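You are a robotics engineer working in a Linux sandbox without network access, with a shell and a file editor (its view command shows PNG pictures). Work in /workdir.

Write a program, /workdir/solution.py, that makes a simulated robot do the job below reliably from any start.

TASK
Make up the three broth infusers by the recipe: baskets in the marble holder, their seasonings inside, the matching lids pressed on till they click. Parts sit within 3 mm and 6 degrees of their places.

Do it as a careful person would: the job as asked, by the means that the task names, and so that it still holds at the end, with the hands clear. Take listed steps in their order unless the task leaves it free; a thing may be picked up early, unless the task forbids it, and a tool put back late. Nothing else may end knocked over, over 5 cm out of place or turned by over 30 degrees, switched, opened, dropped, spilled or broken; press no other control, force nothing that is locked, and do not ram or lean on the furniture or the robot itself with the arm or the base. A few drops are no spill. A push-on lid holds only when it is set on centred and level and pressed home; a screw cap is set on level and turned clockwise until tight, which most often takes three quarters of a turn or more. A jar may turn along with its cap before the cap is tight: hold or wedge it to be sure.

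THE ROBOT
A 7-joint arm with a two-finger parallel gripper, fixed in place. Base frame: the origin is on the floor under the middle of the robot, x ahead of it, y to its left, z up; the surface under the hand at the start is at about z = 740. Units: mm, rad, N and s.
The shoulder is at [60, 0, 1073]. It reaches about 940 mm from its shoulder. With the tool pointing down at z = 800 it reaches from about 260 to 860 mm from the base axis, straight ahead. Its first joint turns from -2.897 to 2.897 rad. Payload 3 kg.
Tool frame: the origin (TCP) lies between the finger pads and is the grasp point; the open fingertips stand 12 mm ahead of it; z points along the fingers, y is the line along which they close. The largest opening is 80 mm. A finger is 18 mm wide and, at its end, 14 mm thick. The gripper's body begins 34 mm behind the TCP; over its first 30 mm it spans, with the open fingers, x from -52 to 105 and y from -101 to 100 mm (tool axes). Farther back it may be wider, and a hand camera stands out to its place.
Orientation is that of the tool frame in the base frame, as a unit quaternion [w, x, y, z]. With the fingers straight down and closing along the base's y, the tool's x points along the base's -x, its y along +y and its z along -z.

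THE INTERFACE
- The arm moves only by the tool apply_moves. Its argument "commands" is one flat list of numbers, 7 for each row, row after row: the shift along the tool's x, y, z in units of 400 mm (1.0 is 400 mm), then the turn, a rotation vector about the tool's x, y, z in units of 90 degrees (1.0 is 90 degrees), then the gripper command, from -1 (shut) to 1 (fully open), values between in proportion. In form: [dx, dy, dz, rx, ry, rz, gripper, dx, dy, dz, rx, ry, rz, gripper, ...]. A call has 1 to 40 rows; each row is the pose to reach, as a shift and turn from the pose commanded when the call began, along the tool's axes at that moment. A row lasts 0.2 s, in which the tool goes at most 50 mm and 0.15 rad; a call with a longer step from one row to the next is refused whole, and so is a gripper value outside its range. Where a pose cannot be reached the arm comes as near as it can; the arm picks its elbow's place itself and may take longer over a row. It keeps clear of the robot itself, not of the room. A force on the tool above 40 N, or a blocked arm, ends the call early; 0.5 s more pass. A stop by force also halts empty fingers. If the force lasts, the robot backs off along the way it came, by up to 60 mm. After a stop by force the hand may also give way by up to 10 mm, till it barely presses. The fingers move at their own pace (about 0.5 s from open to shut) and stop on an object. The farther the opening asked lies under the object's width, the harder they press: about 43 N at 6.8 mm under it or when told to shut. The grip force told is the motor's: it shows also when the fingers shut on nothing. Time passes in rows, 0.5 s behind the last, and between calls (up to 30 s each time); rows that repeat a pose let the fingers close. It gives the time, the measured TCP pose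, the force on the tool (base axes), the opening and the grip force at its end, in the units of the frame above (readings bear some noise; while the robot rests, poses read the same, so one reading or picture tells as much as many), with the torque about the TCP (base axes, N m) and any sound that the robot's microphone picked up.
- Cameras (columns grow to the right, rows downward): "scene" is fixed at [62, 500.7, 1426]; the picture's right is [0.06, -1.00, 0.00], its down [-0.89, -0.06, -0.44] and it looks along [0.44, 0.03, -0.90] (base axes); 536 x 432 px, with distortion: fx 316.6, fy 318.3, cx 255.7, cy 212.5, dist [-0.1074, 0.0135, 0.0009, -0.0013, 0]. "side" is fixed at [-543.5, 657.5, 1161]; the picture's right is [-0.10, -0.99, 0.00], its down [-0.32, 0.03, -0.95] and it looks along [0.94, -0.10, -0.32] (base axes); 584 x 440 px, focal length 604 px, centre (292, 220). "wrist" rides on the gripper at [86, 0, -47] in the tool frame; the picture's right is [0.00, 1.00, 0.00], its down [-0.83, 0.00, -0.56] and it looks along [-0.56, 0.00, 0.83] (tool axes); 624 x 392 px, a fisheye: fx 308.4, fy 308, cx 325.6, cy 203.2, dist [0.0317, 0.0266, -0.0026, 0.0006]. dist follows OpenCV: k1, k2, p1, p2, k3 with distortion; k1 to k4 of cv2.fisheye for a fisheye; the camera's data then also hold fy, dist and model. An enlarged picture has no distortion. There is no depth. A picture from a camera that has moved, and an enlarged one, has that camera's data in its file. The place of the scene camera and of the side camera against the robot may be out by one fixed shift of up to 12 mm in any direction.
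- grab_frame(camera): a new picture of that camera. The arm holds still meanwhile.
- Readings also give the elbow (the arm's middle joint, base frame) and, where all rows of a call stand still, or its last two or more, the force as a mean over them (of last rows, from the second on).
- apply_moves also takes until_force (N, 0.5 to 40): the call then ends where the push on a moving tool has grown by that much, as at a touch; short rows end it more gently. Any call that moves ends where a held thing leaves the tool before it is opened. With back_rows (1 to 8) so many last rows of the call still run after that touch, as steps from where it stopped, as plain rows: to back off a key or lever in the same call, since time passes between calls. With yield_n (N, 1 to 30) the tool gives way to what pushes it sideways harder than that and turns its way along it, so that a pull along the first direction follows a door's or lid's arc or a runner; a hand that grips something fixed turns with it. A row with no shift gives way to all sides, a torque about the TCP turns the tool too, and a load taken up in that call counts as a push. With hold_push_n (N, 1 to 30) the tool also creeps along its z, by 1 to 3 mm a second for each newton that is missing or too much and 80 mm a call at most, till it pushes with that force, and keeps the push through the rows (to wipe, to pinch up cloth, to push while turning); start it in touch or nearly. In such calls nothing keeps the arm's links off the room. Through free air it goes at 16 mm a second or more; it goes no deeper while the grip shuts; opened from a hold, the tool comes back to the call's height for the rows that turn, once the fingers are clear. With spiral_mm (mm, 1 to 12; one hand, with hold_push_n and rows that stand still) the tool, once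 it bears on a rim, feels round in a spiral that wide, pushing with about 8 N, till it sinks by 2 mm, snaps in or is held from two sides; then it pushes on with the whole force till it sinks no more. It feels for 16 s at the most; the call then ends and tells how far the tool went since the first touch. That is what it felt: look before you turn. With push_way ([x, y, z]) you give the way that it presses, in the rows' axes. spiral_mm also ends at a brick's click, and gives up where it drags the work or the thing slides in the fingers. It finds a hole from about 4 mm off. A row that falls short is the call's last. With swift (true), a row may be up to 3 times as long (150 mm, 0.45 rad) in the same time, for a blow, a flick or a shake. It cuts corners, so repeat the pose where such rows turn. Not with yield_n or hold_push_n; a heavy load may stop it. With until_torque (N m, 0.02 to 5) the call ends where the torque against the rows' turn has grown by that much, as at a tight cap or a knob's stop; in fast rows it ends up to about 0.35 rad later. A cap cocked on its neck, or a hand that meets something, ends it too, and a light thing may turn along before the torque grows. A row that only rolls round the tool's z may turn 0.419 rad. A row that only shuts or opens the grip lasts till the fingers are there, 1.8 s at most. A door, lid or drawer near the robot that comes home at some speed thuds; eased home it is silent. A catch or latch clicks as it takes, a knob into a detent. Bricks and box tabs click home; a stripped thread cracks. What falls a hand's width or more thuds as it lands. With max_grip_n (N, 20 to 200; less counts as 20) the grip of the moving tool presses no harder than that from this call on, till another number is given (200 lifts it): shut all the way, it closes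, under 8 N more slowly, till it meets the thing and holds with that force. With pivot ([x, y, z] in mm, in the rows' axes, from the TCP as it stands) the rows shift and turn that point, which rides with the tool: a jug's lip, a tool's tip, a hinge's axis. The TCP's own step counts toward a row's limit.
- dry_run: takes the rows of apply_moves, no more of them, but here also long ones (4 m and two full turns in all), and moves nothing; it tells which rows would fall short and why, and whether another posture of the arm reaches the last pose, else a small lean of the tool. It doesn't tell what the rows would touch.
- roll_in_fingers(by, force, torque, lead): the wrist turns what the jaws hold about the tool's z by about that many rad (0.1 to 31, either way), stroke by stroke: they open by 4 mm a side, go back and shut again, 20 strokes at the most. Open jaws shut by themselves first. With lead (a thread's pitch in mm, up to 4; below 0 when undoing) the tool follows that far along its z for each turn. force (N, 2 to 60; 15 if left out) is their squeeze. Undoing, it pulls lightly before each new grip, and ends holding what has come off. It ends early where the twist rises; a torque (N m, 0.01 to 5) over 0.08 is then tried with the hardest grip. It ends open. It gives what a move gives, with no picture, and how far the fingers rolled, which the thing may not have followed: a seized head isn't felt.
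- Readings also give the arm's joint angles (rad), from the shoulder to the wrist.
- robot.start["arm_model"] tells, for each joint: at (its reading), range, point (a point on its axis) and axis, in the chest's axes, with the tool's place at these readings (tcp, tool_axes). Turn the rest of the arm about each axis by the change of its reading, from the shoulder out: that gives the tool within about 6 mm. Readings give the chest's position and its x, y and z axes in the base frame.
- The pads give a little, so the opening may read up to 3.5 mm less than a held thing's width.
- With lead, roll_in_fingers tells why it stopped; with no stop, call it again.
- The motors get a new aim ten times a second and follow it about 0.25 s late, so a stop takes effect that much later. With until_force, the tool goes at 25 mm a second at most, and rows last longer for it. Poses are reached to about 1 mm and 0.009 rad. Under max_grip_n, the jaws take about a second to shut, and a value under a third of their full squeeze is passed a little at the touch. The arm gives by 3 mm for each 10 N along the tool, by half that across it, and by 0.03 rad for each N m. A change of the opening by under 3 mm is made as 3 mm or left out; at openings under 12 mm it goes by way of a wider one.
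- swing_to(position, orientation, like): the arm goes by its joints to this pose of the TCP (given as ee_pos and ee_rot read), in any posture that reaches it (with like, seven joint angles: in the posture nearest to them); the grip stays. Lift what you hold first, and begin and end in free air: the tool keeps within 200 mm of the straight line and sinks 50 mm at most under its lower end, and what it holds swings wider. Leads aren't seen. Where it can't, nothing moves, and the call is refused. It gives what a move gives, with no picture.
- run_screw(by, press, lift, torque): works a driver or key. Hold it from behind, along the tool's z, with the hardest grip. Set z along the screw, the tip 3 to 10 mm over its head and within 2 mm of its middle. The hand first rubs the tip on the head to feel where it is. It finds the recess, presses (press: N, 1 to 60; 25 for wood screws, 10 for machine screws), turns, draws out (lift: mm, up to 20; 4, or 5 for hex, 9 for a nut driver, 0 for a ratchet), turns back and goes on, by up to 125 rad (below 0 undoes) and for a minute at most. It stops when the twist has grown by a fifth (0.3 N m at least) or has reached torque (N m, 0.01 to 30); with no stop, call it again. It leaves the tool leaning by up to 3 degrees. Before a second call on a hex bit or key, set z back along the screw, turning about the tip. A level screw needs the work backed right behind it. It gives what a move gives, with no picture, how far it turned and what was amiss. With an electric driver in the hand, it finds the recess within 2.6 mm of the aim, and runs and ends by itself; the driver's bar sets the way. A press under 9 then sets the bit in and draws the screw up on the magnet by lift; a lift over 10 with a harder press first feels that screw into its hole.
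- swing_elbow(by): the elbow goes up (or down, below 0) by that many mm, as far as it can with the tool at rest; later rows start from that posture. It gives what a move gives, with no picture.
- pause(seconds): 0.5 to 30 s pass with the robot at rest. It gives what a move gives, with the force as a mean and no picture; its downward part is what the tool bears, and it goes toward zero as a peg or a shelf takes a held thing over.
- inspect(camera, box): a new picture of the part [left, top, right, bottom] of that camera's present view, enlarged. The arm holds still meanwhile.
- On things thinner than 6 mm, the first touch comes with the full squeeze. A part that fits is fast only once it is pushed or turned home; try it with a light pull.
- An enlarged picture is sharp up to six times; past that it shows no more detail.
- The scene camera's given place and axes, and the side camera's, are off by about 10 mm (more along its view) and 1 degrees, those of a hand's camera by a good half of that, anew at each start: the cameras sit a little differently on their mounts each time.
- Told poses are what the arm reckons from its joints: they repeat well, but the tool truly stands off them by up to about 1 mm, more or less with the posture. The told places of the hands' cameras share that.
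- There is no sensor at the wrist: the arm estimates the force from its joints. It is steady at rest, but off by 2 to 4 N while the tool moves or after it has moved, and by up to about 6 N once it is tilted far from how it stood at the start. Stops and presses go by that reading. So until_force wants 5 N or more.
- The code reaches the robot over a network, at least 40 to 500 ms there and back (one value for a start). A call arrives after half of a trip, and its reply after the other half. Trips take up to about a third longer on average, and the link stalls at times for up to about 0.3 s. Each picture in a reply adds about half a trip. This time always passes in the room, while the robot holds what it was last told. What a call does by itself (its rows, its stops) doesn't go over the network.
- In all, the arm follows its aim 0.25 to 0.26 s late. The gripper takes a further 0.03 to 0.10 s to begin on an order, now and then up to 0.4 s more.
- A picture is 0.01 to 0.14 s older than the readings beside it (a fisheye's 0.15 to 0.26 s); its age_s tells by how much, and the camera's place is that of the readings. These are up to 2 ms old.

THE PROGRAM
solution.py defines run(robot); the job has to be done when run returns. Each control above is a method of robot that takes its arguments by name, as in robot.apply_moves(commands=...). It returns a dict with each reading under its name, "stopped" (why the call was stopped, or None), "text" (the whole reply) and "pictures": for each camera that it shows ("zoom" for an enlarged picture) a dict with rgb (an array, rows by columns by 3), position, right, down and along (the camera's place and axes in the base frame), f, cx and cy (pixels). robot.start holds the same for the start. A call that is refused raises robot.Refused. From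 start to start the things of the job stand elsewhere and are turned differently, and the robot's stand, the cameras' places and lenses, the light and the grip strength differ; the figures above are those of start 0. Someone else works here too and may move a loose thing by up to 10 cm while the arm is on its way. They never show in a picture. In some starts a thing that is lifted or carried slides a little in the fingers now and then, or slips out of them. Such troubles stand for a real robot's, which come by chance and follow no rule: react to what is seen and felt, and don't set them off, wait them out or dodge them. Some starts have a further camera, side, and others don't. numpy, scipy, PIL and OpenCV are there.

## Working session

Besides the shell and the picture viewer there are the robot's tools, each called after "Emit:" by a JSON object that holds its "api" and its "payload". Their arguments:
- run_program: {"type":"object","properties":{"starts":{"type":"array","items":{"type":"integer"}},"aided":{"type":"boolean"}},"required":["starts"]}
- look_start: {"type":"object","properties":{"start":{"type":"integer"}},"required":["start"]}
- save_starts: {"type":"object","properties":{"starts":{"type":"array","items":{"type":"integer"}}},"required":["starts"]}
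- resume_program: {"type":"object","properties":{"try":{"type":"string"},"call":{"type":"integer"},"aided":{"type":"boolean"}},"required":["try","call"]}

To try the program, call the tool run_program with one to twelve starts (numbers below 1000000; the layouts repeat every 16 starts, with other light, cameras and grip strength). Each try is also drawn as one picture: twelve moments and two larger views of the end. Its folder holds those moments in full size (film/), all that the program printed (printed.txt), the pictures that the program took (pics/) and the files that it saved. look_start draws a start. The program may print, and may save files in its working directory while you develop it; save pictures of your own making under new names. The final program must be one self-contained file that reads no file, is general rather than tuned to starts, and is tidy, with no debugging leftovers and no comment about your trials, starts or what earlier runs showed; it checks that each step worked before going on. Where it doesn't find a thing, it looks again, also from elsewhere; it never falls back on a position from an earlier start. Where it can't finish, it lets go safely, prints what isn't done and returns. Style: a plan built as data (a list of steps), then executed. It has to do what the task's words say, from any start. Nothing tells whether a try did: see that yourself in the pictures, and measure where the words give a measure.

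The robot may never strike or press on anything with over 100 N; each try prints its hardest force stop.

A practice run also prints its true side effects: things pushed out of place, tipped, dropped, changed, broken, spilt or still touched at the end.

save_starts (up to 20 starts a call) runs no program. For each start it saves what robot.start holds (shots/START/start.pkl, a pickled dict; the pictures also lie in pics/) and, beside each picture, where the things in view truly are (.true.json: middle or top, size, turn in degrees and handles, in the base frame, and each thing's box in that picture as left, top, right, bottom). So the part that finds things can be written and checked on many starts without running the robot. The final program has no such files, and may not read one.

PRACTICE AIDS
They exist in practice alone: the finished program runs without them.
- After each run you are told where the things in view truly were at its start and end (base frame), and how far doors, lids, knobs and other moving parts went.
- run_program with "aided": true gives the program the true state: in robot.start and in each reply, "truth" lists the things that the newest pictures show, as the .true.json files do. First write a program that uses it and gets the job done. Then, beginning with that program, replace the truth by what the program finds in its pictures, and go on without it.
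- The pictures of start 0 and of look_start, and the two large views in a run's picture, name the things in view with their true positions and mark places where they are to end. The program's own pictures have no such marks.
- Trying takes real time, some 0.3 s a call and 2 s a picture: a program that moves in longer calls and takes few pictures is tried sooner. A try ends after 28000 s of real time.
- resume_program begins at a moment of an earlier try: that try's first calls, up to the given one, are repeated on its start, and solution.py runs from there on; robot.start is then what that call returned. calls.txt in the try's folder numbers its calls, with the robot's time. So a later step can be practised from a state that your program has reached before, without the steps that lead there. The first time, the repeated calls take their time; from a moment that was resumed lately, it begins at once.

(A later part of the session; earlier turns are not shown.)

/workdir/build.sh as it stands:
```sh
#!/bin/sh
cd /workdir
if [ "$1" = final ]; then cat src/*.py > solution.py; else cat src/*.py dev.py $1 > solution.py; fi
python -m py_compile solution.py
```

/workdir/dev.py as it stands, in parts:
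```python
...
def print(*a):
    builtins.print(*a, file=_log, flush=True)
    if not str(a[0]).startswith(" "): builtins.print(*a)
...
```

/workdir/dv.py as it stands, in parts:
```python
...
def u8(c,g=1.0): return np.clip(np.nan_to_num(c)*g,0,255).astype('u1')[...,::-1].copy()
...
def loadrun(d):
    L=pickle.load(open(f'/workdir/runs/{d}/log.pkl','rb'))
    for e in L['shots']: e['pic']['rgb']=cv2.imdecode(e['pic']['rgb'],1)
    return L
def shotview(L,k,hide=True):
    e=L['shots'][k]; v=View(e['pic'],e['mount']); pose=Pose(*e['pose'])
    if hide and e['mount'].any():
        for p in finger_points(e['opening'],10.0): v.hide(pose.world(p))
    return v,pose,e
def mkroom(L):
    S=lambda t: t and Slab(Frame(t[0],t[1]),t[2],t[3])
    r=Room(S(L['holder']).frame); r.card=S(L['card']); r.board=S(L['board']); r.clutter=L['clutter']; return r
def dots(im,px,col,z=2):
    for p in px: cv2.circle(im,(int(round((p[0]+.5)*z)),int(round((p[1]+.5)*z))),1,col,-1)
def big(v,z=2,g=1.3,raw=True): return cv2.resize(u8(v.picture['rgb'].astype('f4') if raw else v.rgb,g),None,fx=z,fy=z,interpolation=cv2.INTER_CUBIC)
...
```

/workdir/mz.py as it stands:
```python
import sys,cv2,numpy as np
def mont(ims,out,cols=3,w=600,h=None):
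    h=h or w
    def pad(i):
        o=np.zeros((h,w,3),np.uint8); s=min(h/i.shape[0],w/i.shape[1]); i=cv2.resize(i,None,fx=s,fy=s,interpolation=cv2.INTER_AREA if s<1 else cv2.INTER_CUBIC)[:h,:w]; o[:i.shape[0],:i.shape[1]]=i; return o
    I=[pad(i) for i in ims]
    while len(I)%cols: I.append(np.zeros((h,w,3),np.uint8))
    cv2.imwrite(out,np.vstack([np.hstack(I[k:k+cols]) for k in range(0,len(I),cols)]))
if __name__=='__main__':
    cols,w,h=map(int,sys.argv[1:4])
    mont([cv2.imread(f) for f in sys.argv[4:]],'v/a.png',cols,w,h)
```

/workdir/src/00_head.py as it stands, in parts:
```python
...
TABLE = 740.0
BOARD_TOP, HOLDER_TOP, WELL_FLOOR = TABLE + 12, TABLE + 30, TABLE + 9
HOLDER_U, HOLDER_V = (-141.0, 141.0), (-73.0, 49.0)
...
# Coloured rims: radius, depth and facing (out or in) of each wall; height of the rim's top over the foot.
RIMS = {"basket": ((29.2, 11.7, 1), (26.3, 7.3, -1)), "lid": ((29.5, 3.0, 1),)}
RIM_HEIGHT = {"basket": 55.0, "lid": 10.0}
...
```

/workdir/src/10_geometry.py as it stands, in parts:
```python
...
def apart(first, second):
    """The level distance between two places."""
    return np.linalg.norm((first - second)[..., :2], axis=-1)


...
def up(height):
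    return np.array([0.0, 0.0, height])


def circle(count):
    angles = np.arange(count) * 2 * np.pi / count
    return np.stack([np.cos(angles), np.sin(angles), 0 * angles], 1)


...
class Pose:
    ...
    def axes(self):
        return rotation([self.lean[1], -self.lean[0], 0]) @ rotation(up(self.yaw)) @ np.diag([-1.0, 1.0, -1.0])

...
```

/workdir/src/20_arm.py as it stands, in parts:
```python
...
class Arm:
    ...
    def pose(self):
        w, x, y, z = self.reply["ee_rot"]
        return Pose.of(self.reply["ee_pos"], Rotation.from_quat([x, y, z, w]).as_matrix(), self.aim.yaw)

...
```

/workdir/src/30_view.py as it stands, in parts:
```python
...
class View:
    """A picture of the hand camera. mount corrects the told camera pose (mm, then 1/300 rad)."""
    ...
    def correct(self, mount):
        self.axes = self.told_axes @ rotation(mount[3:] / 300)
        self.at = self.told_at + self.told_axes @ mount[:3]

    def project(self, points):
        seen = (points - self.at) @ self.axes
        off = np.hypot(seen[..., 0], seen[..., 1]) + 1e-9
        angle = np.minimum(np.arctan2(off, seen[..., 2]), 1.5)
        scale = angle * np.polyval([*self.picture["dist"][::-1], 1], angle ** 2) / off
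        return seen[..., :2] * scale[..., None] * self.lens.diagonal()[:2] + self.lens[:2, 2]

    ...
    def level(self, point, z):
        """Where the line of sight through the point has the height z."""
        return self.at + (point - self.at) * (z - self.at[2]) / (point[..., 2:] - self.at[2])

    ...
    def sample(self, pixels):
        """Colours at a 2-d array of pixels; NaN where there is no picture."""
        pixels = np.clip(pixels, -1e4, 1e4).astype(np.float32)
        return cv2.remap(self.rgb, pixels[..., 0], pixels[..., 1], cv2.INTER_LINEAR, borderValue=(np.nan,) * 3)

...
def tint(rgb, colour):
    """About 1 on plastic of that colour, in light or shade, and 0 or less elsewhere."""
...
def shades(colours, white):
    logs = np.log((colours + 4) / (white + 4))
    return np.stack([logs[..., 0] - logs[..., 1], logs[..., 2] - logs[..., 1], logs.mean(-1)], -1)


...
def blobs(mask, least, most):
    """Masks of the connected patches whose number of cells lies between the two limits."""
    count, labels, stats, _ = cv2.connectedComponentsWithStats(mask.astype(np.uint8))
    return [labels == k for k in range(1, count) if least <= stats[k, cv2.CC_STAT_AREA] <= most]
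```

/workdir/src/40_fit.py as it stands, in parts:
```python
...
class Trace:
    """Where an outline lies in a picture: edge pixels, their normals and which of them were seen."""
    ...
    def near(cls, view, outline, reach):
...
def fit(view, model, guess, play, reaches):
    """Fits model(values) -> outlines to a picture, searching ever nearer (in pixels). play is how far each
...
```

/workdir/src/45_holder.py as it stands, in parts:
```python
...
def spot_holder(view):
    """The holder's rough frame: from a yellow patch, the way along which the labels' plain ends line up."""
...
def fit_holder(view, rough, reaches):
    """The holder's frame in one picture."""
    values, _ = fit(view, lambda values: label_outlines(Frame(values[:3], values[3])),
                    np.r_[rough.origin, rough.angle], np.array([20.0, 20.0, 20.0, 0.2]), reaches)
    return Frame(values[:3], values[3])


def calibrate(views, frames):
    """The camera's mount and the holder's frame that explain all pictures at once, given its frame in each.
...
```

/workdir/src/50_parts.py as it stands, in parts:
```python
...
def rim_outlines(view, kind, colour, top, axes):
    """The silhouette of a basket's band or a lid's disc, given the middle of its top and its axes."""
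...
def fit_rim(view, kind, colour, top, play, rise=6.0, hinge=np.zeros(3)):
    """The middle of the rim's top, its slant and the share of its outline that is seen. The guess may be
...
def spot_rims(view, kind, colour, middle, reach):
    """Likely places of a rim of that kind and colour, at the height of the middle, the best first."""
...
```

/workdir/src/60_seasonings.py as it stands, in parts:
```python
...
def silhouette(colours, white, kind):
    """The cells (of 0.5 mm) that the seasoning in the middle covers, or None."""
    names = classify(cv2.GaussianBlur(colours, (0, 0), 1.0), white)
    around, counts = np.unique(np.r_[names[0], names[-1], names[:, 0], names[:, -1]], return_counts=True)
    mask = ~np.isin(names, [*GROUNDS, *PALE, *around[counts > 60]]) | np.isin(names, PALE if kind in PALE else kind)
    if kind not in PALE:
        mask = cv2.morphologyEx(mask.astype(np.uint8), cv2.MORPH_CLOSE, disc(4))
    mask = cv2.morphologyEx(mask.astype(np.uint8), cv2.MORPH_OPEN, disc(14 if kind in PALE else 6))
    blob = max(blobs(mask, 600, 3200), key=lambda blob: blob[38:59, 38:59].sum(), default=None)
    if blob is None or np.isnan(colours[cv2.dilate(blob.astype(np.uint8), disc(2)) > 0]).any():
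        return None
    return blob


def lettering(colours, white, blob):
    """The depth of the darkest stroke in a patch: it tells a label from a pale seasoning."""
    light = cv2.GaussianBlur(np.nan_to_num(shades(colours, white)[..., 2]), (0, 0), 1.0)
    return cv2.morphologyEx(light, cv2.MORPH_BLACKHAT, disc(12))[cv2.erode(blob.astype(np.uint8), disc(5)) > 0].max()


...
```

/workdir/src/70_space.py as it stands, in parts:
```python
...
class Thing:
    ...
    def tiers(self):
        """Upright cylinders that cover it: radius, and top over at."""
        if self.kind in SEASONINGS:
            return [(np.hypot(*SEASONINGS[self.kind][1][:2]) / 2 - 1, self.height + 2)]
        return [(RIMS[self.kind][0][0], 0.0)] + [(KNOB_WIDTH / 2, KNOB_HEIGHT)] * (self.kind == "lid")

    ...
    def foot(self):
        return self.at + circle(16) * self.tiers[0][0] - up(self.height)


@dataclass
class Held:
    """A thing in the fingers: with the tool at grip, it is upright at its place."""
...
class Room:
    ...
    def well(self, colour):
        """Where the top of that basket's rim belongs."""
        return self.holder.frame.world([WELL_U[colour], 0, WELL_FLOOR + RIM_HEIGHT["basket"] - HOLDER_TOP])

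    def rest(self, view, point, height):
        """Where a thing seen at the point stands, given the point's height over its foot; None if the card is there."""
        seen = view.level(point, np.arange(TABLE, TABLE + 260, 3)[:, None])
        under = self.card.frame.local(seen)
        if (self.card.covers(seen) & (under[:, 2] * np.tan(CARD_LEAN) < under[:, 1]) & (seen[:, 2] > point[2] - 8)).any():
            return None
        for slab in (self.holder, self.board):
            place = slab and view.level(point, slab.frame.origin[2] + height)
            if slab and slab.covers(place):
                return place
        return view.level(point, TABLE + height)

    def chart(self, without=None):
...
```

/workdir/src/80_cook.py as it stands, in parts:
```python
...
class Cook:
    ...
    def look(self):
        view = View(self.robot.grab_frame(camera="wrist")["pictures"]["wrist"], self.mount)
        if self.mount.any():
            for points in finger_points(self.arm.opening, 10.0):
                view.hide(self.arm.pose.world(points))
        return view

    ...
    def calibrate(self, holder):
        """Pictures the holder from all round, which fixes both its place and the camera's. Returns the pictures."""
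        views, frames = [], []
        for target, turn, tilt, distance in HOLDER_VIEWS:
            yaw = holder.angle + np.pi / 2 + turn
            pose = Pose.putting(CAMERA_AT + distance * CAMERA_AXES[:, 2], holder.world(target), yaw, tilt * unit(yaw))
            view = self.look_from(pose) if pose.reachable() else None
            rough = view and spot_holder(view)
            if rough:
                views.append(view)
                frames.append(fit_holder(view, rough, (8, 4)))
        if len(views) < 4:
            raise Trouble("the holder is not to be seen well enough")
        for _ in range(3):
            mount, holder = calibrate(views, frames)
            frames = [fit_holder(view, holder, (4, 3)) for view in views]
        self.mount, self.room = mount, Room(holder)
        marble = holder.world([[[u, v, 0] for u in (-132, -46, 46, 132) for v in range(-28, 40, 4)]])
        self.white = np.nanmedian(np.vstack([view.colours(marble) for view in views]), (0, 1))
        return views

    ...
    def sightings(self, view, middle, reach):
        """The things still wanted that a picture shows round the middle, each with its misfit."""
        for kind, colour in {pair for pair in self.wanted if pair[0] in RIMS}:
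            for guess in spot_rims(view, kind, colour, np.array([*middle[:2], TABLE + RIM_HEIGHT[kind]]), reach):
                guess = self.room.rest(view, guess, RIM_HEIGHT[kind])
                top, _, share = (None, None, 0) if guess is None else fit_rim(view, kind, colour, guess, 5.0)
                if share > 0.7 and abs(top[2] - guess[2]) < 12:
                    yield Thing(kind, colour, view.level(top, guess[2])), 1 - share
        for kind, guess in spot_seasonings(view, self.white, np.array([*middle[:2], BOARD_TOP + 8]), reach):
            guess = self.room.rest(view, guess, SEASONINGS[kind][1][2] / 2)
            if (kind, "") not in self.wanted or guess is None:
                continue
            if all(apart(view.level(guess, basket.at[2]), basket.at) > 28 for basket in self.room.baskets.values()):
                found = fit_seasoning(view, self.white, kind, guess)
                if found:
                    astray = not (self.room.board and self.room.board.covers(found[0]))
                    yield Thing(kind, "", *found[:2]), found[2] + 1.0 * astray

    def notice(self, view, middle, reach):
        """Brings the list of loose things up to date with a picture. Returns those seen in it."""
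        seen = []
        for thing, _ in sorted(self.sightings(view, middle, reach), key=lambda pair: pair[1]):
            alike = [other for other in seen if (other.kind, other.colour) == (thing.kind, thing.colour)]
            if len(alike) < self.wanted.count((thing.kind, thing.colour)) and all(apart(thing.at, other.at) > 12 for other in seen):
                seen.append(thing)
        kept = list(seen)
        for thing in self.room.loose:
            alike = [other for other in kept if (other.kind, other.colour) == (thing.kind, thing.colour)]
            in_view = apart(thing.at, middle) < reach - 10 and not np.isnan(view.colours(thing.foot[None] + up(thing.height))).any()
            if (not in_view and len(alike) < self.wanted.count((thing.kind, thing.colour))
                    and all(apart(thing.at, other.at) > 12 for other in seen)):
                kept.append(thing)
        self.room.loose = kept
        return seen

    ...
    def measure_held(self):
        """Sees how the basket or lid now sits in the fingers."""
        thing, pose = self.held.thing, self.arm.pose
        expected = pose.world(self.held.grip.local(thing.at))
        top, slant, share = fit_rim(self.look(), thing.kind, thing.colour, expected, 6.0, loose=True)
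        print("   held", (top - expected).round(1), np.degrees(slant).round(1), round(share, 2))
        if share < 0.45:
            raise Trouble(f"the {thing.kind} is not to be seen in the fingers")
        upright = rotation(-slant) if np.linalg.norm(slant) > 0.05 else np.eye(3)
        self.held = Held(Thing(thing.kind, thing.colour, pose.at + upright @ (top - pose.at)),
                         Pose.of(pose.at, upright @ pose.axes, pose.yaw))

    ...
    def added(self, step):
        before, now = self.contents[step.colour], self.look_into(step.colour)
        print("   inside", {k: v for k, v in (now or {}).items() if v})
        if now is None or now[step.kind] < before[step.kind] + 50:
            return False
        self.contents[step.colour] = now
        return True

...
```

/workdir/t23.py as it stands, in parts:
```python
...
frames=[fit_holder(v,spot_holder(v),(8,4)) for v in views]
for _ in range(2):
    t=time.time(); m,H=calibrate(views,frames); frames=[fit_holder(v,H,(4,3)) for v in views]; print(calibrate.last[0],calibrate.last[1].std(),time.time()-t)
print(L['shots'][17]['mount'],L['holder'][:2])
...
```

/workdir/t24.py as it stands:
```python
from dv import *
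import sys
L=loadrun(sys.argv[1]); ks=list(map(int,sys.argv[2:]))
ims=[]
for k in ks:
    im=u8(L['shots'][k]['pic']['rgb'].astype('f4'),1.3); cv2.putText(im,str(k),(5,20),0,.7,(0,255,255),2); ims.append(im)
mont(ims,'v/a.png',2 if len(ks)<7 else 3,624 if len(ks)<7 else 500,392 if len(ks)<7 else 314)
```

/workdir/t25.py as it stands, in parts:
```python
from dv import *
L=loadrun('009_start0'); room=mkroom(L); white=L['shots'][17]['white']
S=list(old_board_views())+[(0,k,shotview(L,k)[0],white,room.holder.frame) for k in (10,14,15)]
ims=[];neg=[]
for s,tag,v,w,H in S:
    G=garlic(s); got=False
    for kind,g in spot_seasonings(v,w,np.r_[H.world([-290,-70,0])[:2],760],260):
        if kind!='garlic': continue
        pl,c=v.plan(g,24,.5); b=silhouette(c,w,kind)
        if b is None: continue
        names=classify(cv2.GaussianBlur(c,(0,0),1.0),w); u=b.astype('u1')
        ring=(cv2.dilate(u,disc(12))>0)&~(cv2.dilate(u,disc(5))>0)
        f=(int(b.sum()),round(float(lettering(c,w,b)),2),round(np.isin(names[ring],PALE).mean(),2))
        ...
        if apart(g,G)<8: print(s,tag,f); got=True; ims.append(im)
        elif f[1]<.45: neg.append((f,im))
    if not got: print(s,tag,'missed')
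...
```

View /workdir/v/a.png

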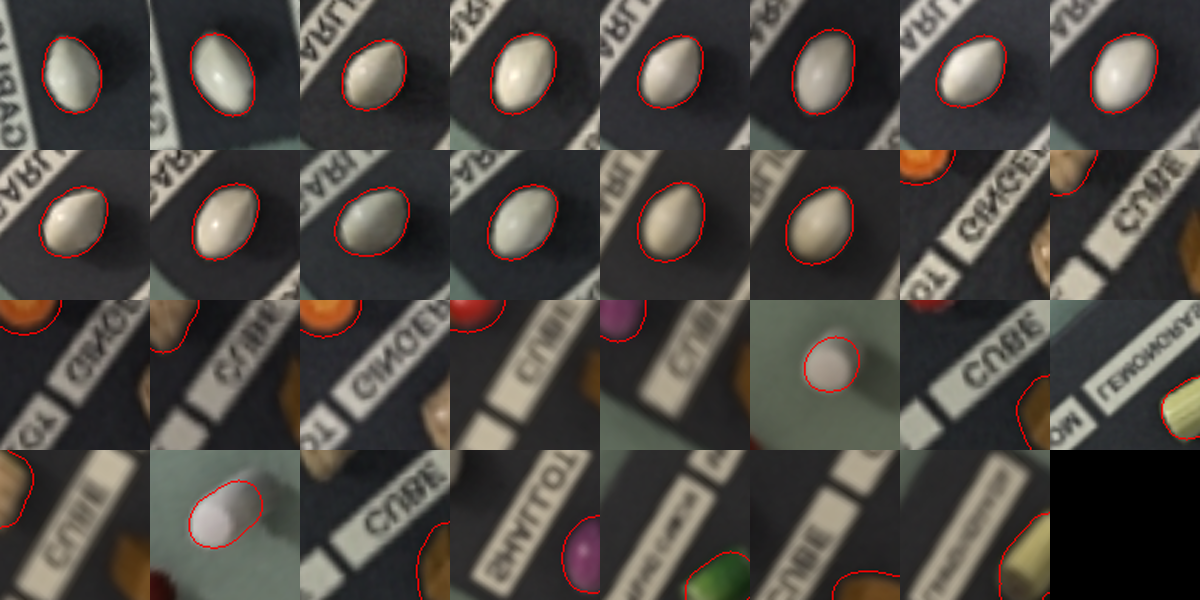

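```bash
cd /workdir && python - <<'E'
def sub(p,a,b):
    s=open(p).read(); assert a in s,(p,a); open(p,'w').write(s.replace(a,b))
sub('src/60_seasonings.py','''    blob = max(blobs(mask, 600, 3200), key=lambda blob: blob[38:59, 38:59].sum(), default=None)
''','''    blob = next((blob for blob in blobs(mask, 600, 3200) if blob[38:59, 38:59].mean() > 0.5), None)
''')
sub('src/60_seasonings.py','''    light = cv2.GaussianBlur(np.nan_to_num(shades(colours, white)[..., 2]), (0, 0), 1.0)
''','''    light = np.where(blob, cv2.GaussianBlur(np.nan_to_num(shades(colours, white)[..., 2]), (0, 0), 1.0), -3.0)
''')
sub('src/70_space.py','''        """Where a thing seen at the point stands, given the point's height over its foot; None if the card is there."""''',
'''        """Where a thing seen at the point stands, given the point's height over its foot.
        None if what is seen there is the card or clutter."""''')
sub('src/70_space.py','''        return view.level(point, TABLE + height)
''','''        place = view.level(point, TABLE + height)
        return None if (np.linalg.norm(self.clutter - place, axis=1) < 7).any() else place
''')
sub('src/80_cook.py','abs(top[2] - guess[2]) < 12:','np.linalg.norm(top - view.level(top, guess[2])) < 0.07 * np.linalg.norm(top - view.at):')
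sub('src/80_cook.py','''            if len(alike) < self.wanted.count((thing.kind, thing.colour)) and all(apart(thing.at, other.at) > 12 for other in seen):
                seen.append(thing)''','''            if len(alike) < self.wanted.count((thing.kind, thing.colour)) and not any(map(thing.overlaps, seen)):
                seen.append(thing)''')
sub('src/80_cook.py','''            if (not in_view and len(alike) < self.wanted.count((thing.kind, thing.colour))
                    and all(apart(thing.at, other.at) > 12 for other in seen)):''','''            if not in_view and len(alike) < self.wanted.count((thing.kind, thing.colour)) and not any(map(thing.overlaps, seen)):''')
sub('src/70_space.py','''        return self.at + circle(16) * self.tiers[0][0] - up(self.height)
''','''        return self.at + circle(16) * self.tiers[0][0] - up(self.height)

    def overlaps(self, other):
        return apart(self.at, other.at) < max(self.tiers[0][0], other.tiers[0][0], 12.0)
''')
sub('src/80_cook.py','''        top, slant, share = fit_rim(self.look(), thing.kind, thing.colour, expected, 6.0, loose=True)''','''        top, slant, share = fit_rim(self.look(), thing.kind, thing.colour, expected, 6.0, 0.7, pose.axes[:, 1])''')
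sub('src/80_cook.py','if share < 0.45:','if share < 0.35:')
sub('src/80_cook.py','''        for _ in range(3):
            mount, holder''','''        for _ in range(2):
            mount, holder''')
E
sed -i 's/elif f\[1\]<.45/elif f[1]<.5/' t25.py; python t25.py; ./build.sh
```

```text
2 bd (1523, 0.02, np.float64(0.03))
2 bn (1730, 0.01, np.float64(0.0))
3 bd (1513, 0.04, np.float64(0.09))
3 bn (1748, 0.02, np.float64(0.0))
4 bd (1589, 0.03, np.float64(0.06))
4 bn (1781, 0.02, np.float64(0.0))
6 bd (1628, 0.02, np.float64(0.08))
6 bn (1761, 0.0, np.float64(0.0))
9 bd (1587, 0.04, np.float64(0.12))
9 bn (1640, 0.03, np.float64(0.0))
10 bd (1701, 0.02, np.float64(0.18))
10 bn (1668, 0.02, np.float64(0.0))
0 10 (1772, 0.01, np.float64(0.15))
0 14 missed
0 15 (1736, 0.0, np.float64(0.04))
[(1026, 0.03, np.float64(0.0)), (1503, 0.06, np.float64(0.03))]
```

Emit:
{"api": "run_program", "payload": {"starts": [0]}}

```text
start 0: the program ran to its end; ended at 323 s after 190 calls; force stops 0; side effects: none; picture: runs/010_start0/film.png
truly, at the start (base frame, mm): yellow infuser basket middle [595.0, 444.0, 767.0], turned -42.0 degrees; bouillon cube middle [227.0, 835.0, 759.0], turned -78.0 degrees; ginger chunk middle [205.0, 753.0, 760.0], turned -65.0 degrees; lime chunk middle [184.0, 671.0, 761.0], turned -52.0 degrees; spring onion chunk middle [72.0, 744.0, 760.0], turned -39.0 degrees; red infuser basket middle [674.0, 530.0, 767.0], turned -40.0 degrees; bouillon cube middle [257.0, 784.0, 759.0], turned -76.0 degrees; small peeled clove middle [123.0, 774.0, 760.0], turned -63.0 degrees; lemongrass chunk middle [132.0, 641.0, 759.0], turned -50.0 degrees; red cherry pepper middle [236.0, 701.0, 760.0], turned -37.0 degrees; green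 infuser basket middle [412.0, 410.0, 767.0], turned -74.0 degrees; bouillon cube middle [288.0, 732.0, 759.0], turned -74.0 degrees; carrot chunk middle [154.0, 723.0, 759.0], turned -61.0 degrees; mushroom cap middle [102.0, 692.0, 760.0], turned -48.0 degrees; small shallot middle [175.0, 805.0, 760.0], turned -85.0 degrees; yellow infuser lid middle [761.0, 466.0, 755.0], turned -21.0 degrees
truly, at the end (base frame, mm): yellow infuser basket middle [370.0, 657.0, 777.0], turned -42.0 degrees; bouillon cube middle [445.0, 592.0, 761.0], turned -149.0 degrees; ginger chunk middle [205.0, 753.0, 760.0], turned -65.0 degrees; lime chunk middle [184.0, 671.0, 761.0], turned -52.0 degrees; spring onion chunk middle [72.0, 744.0, 760.0], turned -39.0 degrees; red infuser basket middle [435.0, 591.0, 777.0], turned -40.0 degrees; bouillon cube middle [510.0, 532.0, 776.0], turned -30.0 degrees; small peeled clove middle [123.0, 774.0, 760.0], turned -63.0 degrees; lemongrass chunk middle [132.0, 641.0, 759.0], turned -50.0 degrees; red cherry pepper middle [236.0, 701.0, 760.0], turned -37.0 degrees; green infuser basket middle [500.0, 526.0, 777.0], turned -76.0 degrees; bouillon cube middle [510.0, 527.0, 761.0], turned -58.0 degrees; carrot chunk middle [154.0, 723.0, 759.0], turned -61.0 degrees; mushroom cap middle [102.0, 692.0, 760.0], turned -48.0 degrees; small shallot middle [175.0, 805.0, 760.0], turned -85.0 degrees; yellow infuser lid middle [761.0, 466.0, 755.0], turned -21.0 degrees
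Could not add the cube of the red infuser: the cube is not to be seen.
Could not add the cube of the red infuser: the cube is not to be seen.
Could not add the cube of the red infuser: the cube is not to be seen.
Could not add the cube of the red infuser: the cube is not to be seen.
Not done: add the cube of the red infuser.
Not done: add the cube of the yellow infuser.
Not done: add the spring onion of the yellow infuser.
Not done: add the lime of the yellow infuser.
Not done: add the ginger of the yellow infuser.
Not done: add the chilli of the red infuser.
Not done: add the lemongrass of the red infuser.
Not done: add the garlic of the red infuser.
Not done: add the shallot of the green infuser.
Not done: add the mushroom of the green infuser.
Not done: add the carrot of the green infuser.
Not done: press the lid of the green infuser.
Not done: press the lid of the red infuser.
Not done: press the lid of the yellow infuser.
```

```bash
cd /workdir && grep -n -E "==|^   |stopped|look|Could" runs/010_start0/log.txt | sed -e 's/stopped in row.*/STOP/' | cut -c1-170 | sed -n 10,75p
```

```text
20:  20 look 9
22:  22 look 10
23:  == seat the basket of the green infuser cpu 19
25:  24 look 11
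27:  26 look 12
33:  32 look 13
34:   held [ 0.4 -0.4 -0.6] [ 0.3 -0.4 -0. ] 0.63
36:  34 t67 8 {'until_force': 10.0} j0 [500.  526.6 801.9] err [ 0.5 -0.1  4.2] y2.92 l0.00 o57.3 g43 [ 2. -1.  1.] [ 0.5  0.8  0.4  1.6 -0.4  0.8 -2.7] STOP
37:   seat dz [ 0.5 -0.1  0.2]
41:  38 look 14
42:   basket [91.8 -0.6 36.3] 0.95
43:  == seat the basket of the red infuser cpu 22
45:  40 look 15
51:  46 look 16
52:   held [ 1.4  0.9 -0.2] [ 0.2 -0.2 -0. ] 0.67
55:   seat dz [0.3 0.3 0.4]
59:  52 look 17
60:   basket [-0.1 -0.1 37.2] 0.95
61:  == seat the basket of the yellow infuser cpu 23
63:  54 look 18
65:  56 look 19
67:  58 look 20
73:  64 look 21
74:   held [2.1 0.2 0.2] [ 0.4 -1.4  0. ] 0.58
76:  66 t120 8 {'until_force': 10.0} j0 [368.4 656.3 802. ] err [0.7 0.1 5. ] y2.27 l0.00 o56.4 g43 [ 2. -3.  1.] [ 0.8  0.9  0.4  1.4 -0.4  0.9 -2. ] STOP
77:   seat dz [0.7 0.1 1. ]
81:  70 look 22
82:   basket [-92.2   0.1  38.4] 0.74
83:  == add the cube of the green infuser cpu 26
85:  72 look 23
95:  82 look 24
96:   basket [91.9 -0.6 36.3] 0.95
97:   inside {}
99:  84 look 25
101:  86 look 26
103:  88 look 27
113:  98 look 28
114:   basket [91.8 -0.5 36.4] 0.96
115:   inside {'cube': np.float64(224.0)}
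116:  == add the cube of the red infuser cpu 29
118:  100 look 29
128:  110 look 30
129:   basket [ 0.1 -0.  37.4] 0.82
130:   inside {'mushroom': np.float64(115.0)}
132:  112 look 31
134:  114 look 32
136:  116 look 33
138:  118 look 34
140:  120 look 35
142:  122 look 36
144:  124 look 37
146:  126 look 38
148:  128 look 39
149:Could not add the cube of the red infuser: the cube is not to be seen.
153:  132 look 40
155:  134 look 41
157:  136 look 42
159:  138 look 43
161:  140 look 44
163:  142 look 45
165:  144 look 46
167:  146 look 47
169:  148 look 48
170:Could not add the cube of the red infuser: the cube is not to be seen.
174:  152 look 49
176:  154 look 50
```

```bash
cd /workdir && sed -n 83,95p runs/010_start0/log.txt | cut -c1-200; cat > t26.py <<'E'
from dv import *
import sys
L=loadrun(sys.argv[1]); room=mkroom(L); ims=[]
for k in map(int,sys.argv[2:]):
    v,pose,e=shotview(L,k,False); ims.append(u8(v.rgb,1.3))
mont(ims,'v/a.png',2,624,392)
E
python t26.py 010_start0 23 24 28 30 20 22
```

```text
  == add the cube of the green infuser cpu 26
  71 t127 7 {} j32 [285.8 731.4 812.1] err [-0.9  0.   0.1] y2.09 l0.10 o32.1 g0 [ 0. -1.  1.] [ 1.   1.   0.4  1.2 -0.5  0.9 -1.8]
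  72 look 23
  73 t129 2 {} j32 [284.5 732.  792.3] err [-1.3  0.3  0.3] y2.09 l0.10 o32.1 g0 [ 0. -0.  1.] [ 1.   1.1  0.4  1.2 -0.5  0.9 -1.8]
  74 t131 7 {'until_force': 8.0} j32 [284.8 732.  767.3] err [-1.   0.3  0.3] y2.09 l0.10 o32.1 g0 [0. 2. 1.] [ 1.   1.1  0.4  1.2 -0.5  0.9 -1.8]
  75 t132 1 {'max_grip_n': 20.0} j0 [284.8 732.  767.3] err [-1.   0.3  0.3] y2.09 l0.10 o13.2 g21 [0. 2. 1.] [ 1.   1.1  0.4  1.2 -0.5  0.9 -1.8]
  76 t134 4 {} j0 [284.8 731.3 811.4] err [-1.  -0.4 -0.6] y2.09 l0.10 o12.6 g18 [2. 1. 0.] [ 1.   1.   0.4  1.2 -0.5  0.9 -1.8]
  77 t139 22 {} j0 [507.8 525.9 836.9] err [-1.2  0.  -0.4] y2.76 l0.10 o12.6 g18 [ 1. -1. -1.] [ 0.5  0.8  0.4  1.7 -0.5  0.7 -2.4]
  78 t141 6 {'until_force': 8.0} j0 [507.4 526.  819.1] err [-1.6  0.1 -0.2] y2.76 l0.10 o12.6 g18 [0. 0. 1.] [ 0.5  0.8  0.4  1.7 -0.5  0.7 -2.4]
  79 t142 2 {} j27 [508.3 526.3 819.2] err [-0.7  0.4 -0.1] y2.76 l0.10 o26.7 g0 [ 1. -1.  3.] [ 0.5  0.8  0.4  1.7 -0.5  0.7 -2.4]
  80 t143 3 {} j27 [508.1 525.7 863.6] err [-0.9 -0.2 -0.7] y2.76 l0.10 o26.7 g0 [ 2. -2. -0.] [ 0.5  0.7  0.5  1.7 -0.5  0.8 -2.4]
  81 t145 5 {} j80 [441.8 496.8 879.5] err [-1.1  0.2 -0.4] y2.71 l0.35 o79.5 g0 [2. 0. 0.] [ 0.6  0.4  0.3  2.1 -0.8  0.4 -2.1]
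  82 look 24
```

View /workdir/v/a.png

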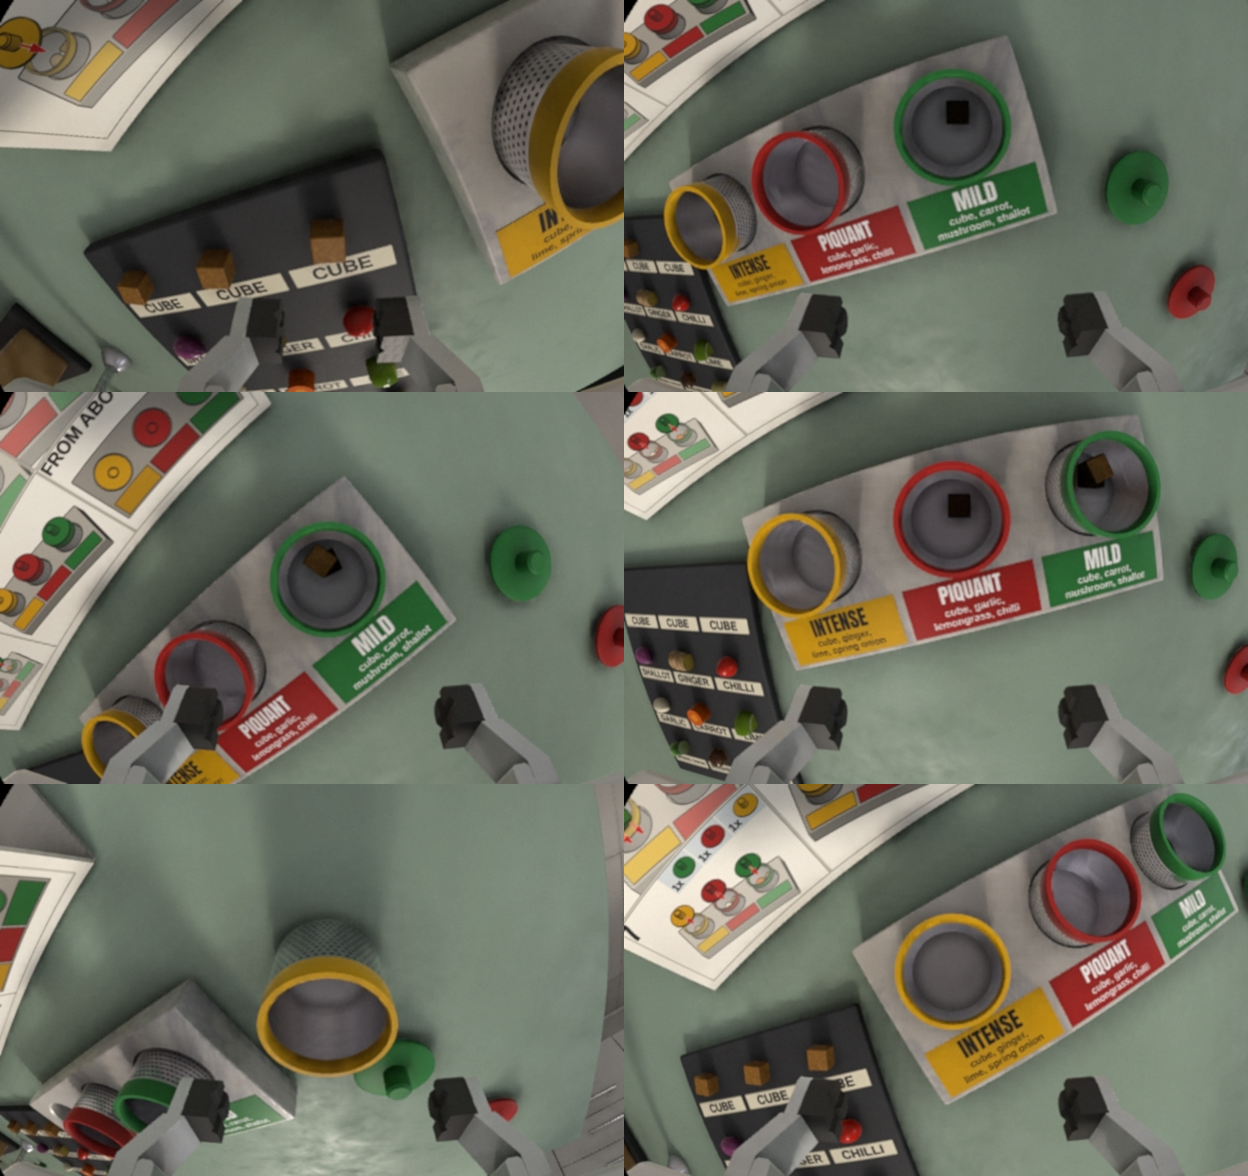

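```bash
cd /workdir && sed -n 61,72p runs/010_start0/log.txt | cut -c1-200; cat > t21.py <<'E'
from dv import *
L=loadrun('010_start0'); room=mkroom(L); white=L['shots'][17]['white']; ims=[]
for k,col,p in ((18,'yellow',[595,444,795]),(20,'yellow',[595,444,795]),(22,'yellow',room.well('yellow')),(30,'red',room.well('red')),(21,'yellow',None),(16,'red',None)):
    v,pose,e=shotview(L,k); p=np.array(p,float) if p is not None else pose.at+up(2.5)
    print(k,spot_rims(v,'basket',col,p,90))
    top,sl,sh=fit_rim(v,'basket',col,p,5.); print(top,sh)
    im=big(v,3,1.3,raw=False)
    for o in rim_outlines(v,'basket',col,top,np.eye(3)):
        dots(im,v.project(o.points),(255,0,0),3); T=Trace.near(v,o,4); dots(im,T.pixels[T.seen],(255,255,255),3)
    c=(v.project(top)*3).astype(int); ims.append(im[max(0,c[1]-280):c[1]+220,max(0,c[0]-280):c[0]+280])
mont(ims,'v/a.png',3,520,470)
E
python t21.py
```

```text
  == seat the basket of the yellow infuser cpu 23
  53 t98 9 {} j75 [593.  445.3 837. ] err [-1.2  0.1 -0.1] y2.71 l0.00 o75.0 g0 [ 1. -1.  1.] [ 0.4  0.8  0.4  1.6 -0.3  0.8 -2.5]
  54 look 18
  55 t100 7 {} j80 [531.2 428.5 965.8] err [-0.9 -0.1 -0.1] y2.67 l0.35 o80.1 g0 [ 1.  0. -1.] [ 0.4  0.3  0.3  2.1 -0.5  0.5 -2.3]
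  56 look 19
  57 t104 7 {} j75 [593.5 443.7 836.6] err [-1.3 -0.9 -0.5] y2.71 l0.00 o75.0 g0 [ 1.  0. -0.] [ 0.4  0.8  0.4  1.6 -0.3  0.8 -2.5]
  58 look 20
  59 t105 2 {} j75 [594.2 443.8 816.5] err [-0.4 -0.6 -0.6] y2.71 l0.00 o75.0 g0 [ 1. -1.  0.] [ 0.4  0.8  0.4  1.6 -0.4  0.8 -2.5]
  60 t107 7 {'until_force': 8.0} j75 [593.9 444.3 791.9] err [-0.7 -0.1 -0.2] y2.71 l0.00 o75.0 g0 [ 2. -1.  4.] [ 0.4  0.9  0.3  1.6 -0.3  0.8 -2.5]
  61 t109 1 {'max_grip_n': 40.0} j0 [593.9 444.2 791.9] err [-0.7 -0.2 -0.2] y2.71 l0.00 o56.4 g43 [ 2. -1.  4.] [ 0.4  0.9  0.3  1.6 -0.3  0.8 -2.5]
  62 t110 4 {} j0 [593.5 444.2 836.2] err [-1.1 -0.2 -0.9] y2.71 l0.00 o56.4 g43 [ 1. -2. -2.] [ 0.4  0.8  0.3  1.6 -0.3  0.8 -2.5]
  63 t116 29 {} j0 [369.  656.4 837.4] err [-0.8  0.1 -0.7] y2.27 l0.00 o56.4 g43 [ 2. -1.  0.] [ 0.8  0.9  0.4  1.4 -0.4  0.9 -2.1]
18 [array([593.5, 444. , 795. ])]
[596.54 444.8  797.  ] 0.6583333333333333
20 [array([593.5, 444. , 795. ])]
[596.35 444.88 796.89] 0.725
22 [array([369.82, 656.32, 803.99]), array([428.32, 731.32, 803.99])]
[369.78 656.54 808.36] 0.75
30 [array([434.88, 591.27, 803.99])]
[434.98 591.16 807.34] 0.8166666666666667
21 [array([367.5, 654.9, 839.9]), array([420. , 662.4, 839.9]), array([408. , 689.4, 839.9])]
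[369.85 656.08 839.22] 0.49166666666666664
16 [array([433.9, 590.9, 840.9])]
[435.58 592.03 840.76] 0.6916666666666667
```

View /workdir/v/a.png

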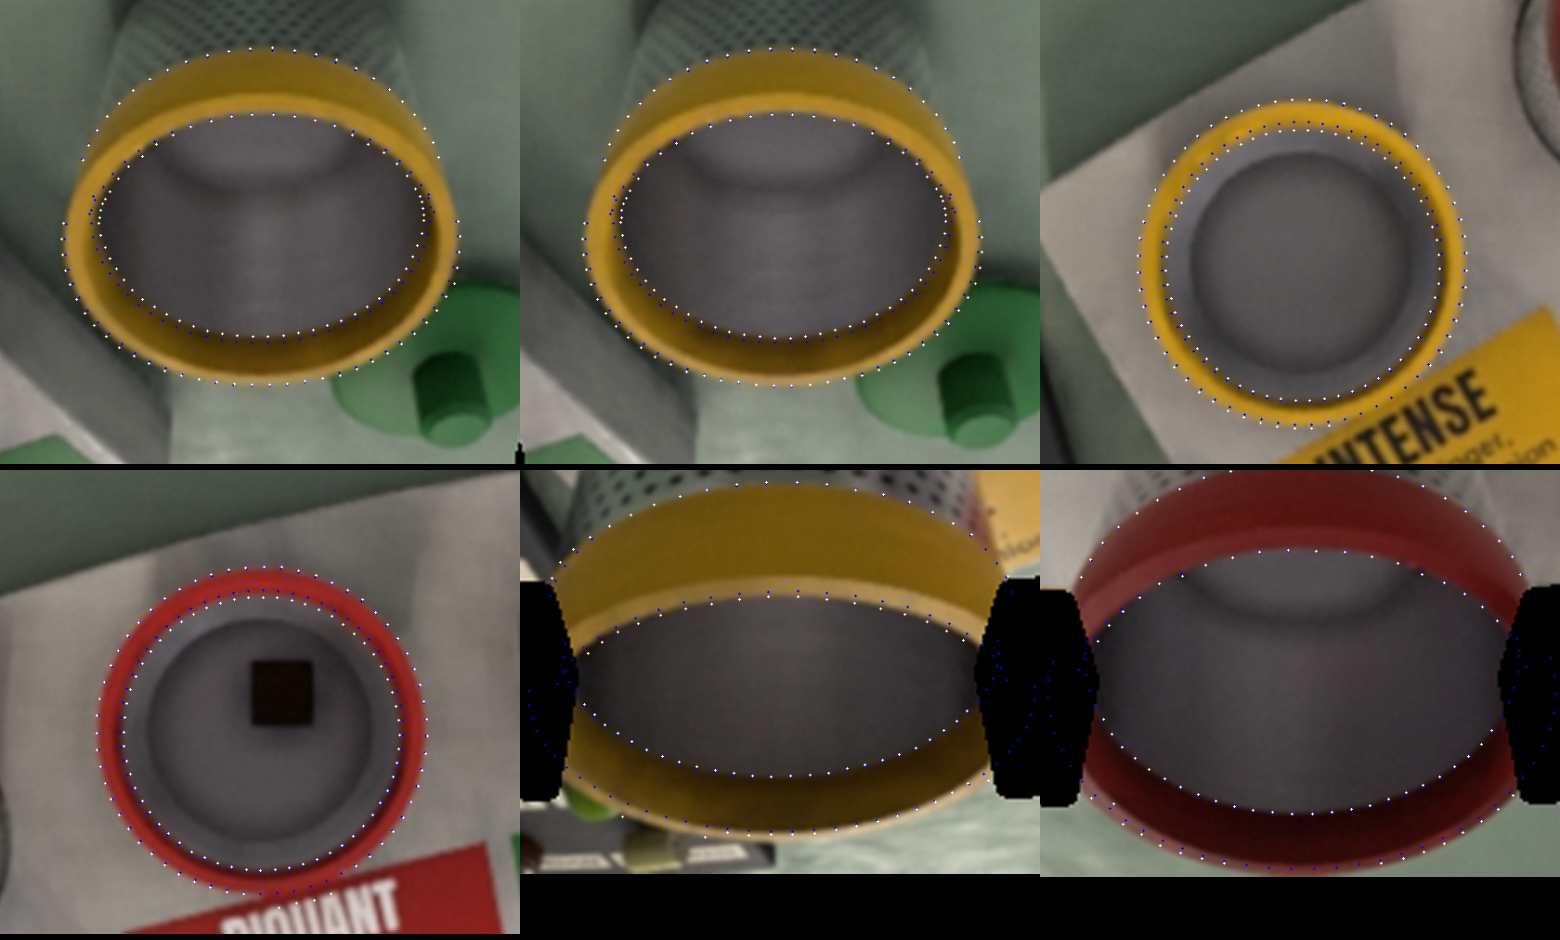

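```bash
cd /workdir && cat > ed.py <<'E'
def sub(p,a,b):
    s=open('src/'+p).read(); assert s.count(a)>=1,(p,a); open('src/'+p,'w').write(s.replace(a,b))
def between(p,a,b,new):
    s=open('src/'+p).read(); i=s.index(a); j=s.index(b,i+1) if b else len(s); open('src/'+p,'w').write(s[:i]+new+s[j:])
E
python - <<'E'
from ed import *
between('40_fit.py','        steps = np.arange(-reach','    def misses','''        steps = np.arange(-reach - 2, reach + 2.01, 0.5)
        profile = tint(view.sample(pixels[:, None] + normals[:, None] * steps[:, None]), outline.colour)
        fading, fall = (np.nan_to_num(-gaussian_filter1d(np.clip(profile, 0, most), 2.0, axis=1, order=1, mode="nearest"))
                        for most in (0.45, 1.6))
        inside = steps[fading.argmax(1), None] - steps
        peak = np.clip((fall * (np.abs(inside - 1) <= 1.5)).argmax(1), 1, len(steps) - 2)
        before, at, after = (fall[np.arange(len(peak)), peak + k] for k in (-1, 0, 1))
        offset = steps[peak] + 0.25 * np.clip((before - after) / (before - 2 * at + after - 1e-9), -2, 2)
        return cls(view, pixels + normals * offset[:, None], normals, fading.max(1) > 0.03)

''')
E
python t21.py; cat > t27.py <<'E'
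from dv import *
import dv
L=loadrun('010_start0'); room=mkroom(L)
views=[View(L['shots'][k]['pic'],np.zeros(6)) for k in range(1,8)]
frames=[fit_holder(v,spot_holder(v),(8,4)) for v in views]
for _ in range(2):
    m,H=calibrate(views,frames); frames=[fit_holder(v,H,(4,3)) for v in views]
print(m,H,L['shots'][20]['mount'])
for k,col,p in ((12,'green',[412,410,795]),(15,'red',[674,530,795]),(20,'yellow',[595,444,795]),(14,'green',0),(17,'red',0),(22,'yellow',0)):
    v,pose,e=shotview(L,k); v.correct(m); p=np.array(p,float) if p else room.well(col)+up(1)
    def model(x):
        dv.RIMS['basket']=((x[0],x[1],1),(x[2],x[3],-1))
        return rim_outlines(v,'basket',col,p+[x[4],x[5],0],np.eye(3))
    x,sh=fit(v,model,np.array([29.2,11.7,26.3,7.3,0,0]),np.array([10,3,10,3,10,10.]),(10,6,4,3)); print(col,x,round(sh,2))
E
python t27.py
```

```text
18 [array([593.5, 444. , 795. ])]
[595.57 444.41 795.34] 0.85
20 [array([593.5, 444. , 795. ])]
[595.52 444.58 795.49] 0.875
22 [array([369.82, 656.32, 803.99]), array([428.32, 731.32, 803.99])]
[369.37 656.29 806.87] 0.95
30 [array([434.88, 591.27, 803.99])]
[434.66 590.98 806.38] 0.95
21 [array([367.5, 654.9, 839.9]), array([420. , 662.4, 839.9]), array([408. , 689.4, 839.9])]
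[369.11 656.1  839.02] 0.6166666666666667
16 [array([433.9, 590.9, 840.9])]
[435.83 592.13 841.17] 0.6583333333333333
[-0.56 -1.39 -7.18 -3.54 -0.01  0.99] Frame(origin=array([434.85, 591.19, 769.97]), angle=np.float64(-0.785851261635967)) [-0.47 -1.   -7.12 -3.15 -0.1   1.07]
green [29.2 11.7 26.3  7.3  0.   0. ] 0.0
red [29.48 11.24 26.41  7.27 -0.52 -0.42] 0.99
yellow [30.01 11.02 26.33  7.74 -0.01  0.5 ] 0.95
green [29.22 11.7  26.66  6.78 -0.41 -0.15] 0.95
red [29.39 11.7  26.62  7.   -0.19 -0.02] 0.95
yellow [29.65 11.7  26.49  6.99 -0.3   0.04] 0.95
```

```bash
cd /workdir && sed -n 17,32p runs/010_start0/log.txt | cut -c1-170; python t24.py 010_start0 11 12
```

```text
  17 t39 10 {} j80 [ 482.9  269.9 1005.8] err [ 0.4  0.  -0.1] y3.22 l0.35 o80.1 g0 [-0.  1. -2.] [ 0.2 -0.2  0.4  2.6  0.2  0.4 -3.4]
  18 look 8
  19 t42 8 {} j80 [ 616.6  404.2 1005.3] err [-0.2 -0.  -0.6] y3.16 l0.35 o80.1 g0 [-0.  0. -2.] [ 0.3  0.4  0.4  1.9 -0.2  0.6 -3. ]
  20 look 9
  21 t47 16 {} j80 [ 128.6  707.9 1005.9] err [-0.3 -0.3  0. ] y2.31 l0.35 o80.1 g0 [ 3. -1.  0.] [ 1.1  0.5  0.5  1.7 -0.7  0.9 -1.9]
  22 look 10
  == seat the basket of the green infuser cpu 19
  23 t52 13 {} j75 [411.1 409.6 837.2] err [ 0.1 -0.3  0.1] y2.93 l0.00 o75.0 g0 [ 2. -0. -2.] [ 0.4  0.4  0.4  2.2 -0.3  0.5 -2.7]
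  24 look 11
  25 t54 5 {} j75 [396.1 465.6 837.2] err [-0.3  0.6  0.1] y2.85 l0.00 o75.0 g0 [ 1. -1.  1.] [ 0.5  0.5  0.4  2.1 -0.4  0.6 -2.6]
  26 look 12
  27 t56 2 {} j75 [396.1 466.  817.5] err [-0.2  0.4  0.4] y2.85 l0.00 o75.0 g0 [ 2. -2.  0.] [ 0.5  0.5  0.4  2.1 -0.4  0.6 -2.6]
  28 t58 7 {'until_force': 8.0} j75 [396.  465.7 792. ] err [-0.3  0.1 -0.1] y2.85 l0.00 o75.0 g0 [ 1. -0.  2.] [ 0.5  0.6  0.4  2.1 -0.4  0.5 -2.6]
  29 t60 1 {'max_grip_n': 40.0} j0 [396.  465.7 792. ] err [-0.3  0.1 -0.1] y2.85 l0.00 o57.3 g43 [ 1. -0.  2.] [ 0.5  0.6  0.4  2.1 -0.4  0.5 -2.6]
  30 t61 4 {} j0 [396.5 465.8 837.5] err [0.2 0.2 0.4] y2.85 l0.00 o57.3 g43 [ 0. -1. -1.] [ 0.5  0.5  0.5  2.1 -0.4  0.6 -2.6]
  31 t63 8 {} j0 [500.1 526.1 838.3] err [ 0.2 -0.1  0.2] y2.92 l0.00 o57.3 g43 [ 0. -0.  0.] [ 0.5  0.8  0.4  1.6 -0.4  0.8 -2.7]
```

View /workdir/v/a.png

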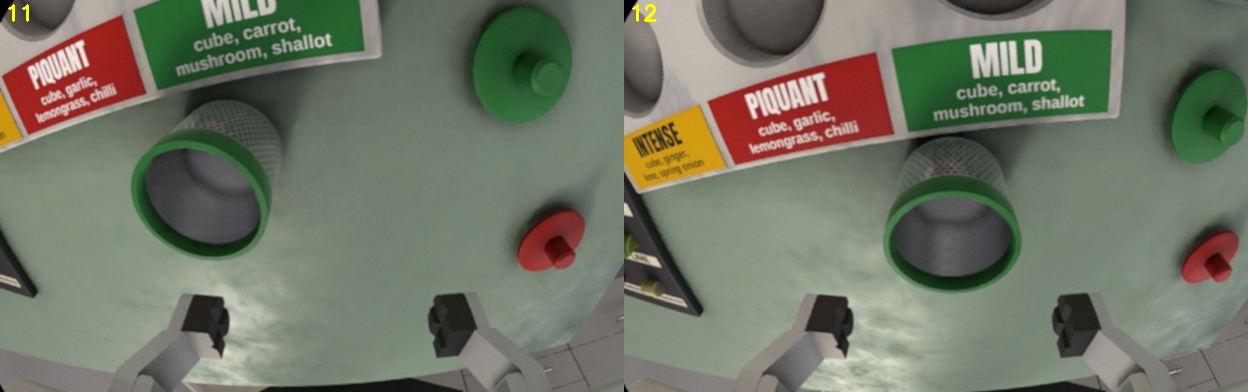

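```bash
cd /workdir && python - <<'E'
from ed import *
sub('00_head.py','TABLE + 30, TABLE + 9','TABLE + 30, TABLE + 10')
sub('00_head.py','((29.2, 11.7, 1), (26.3, 7.3, -1))','((29.3, 11.5, 1), (26.5, 7.2, -1))')
sub('80_cook.py','if now is None or now[step.kind] < before[step.kind] + 50:','if now is None:')
E
./build.sh
```

```text
(no output)
```

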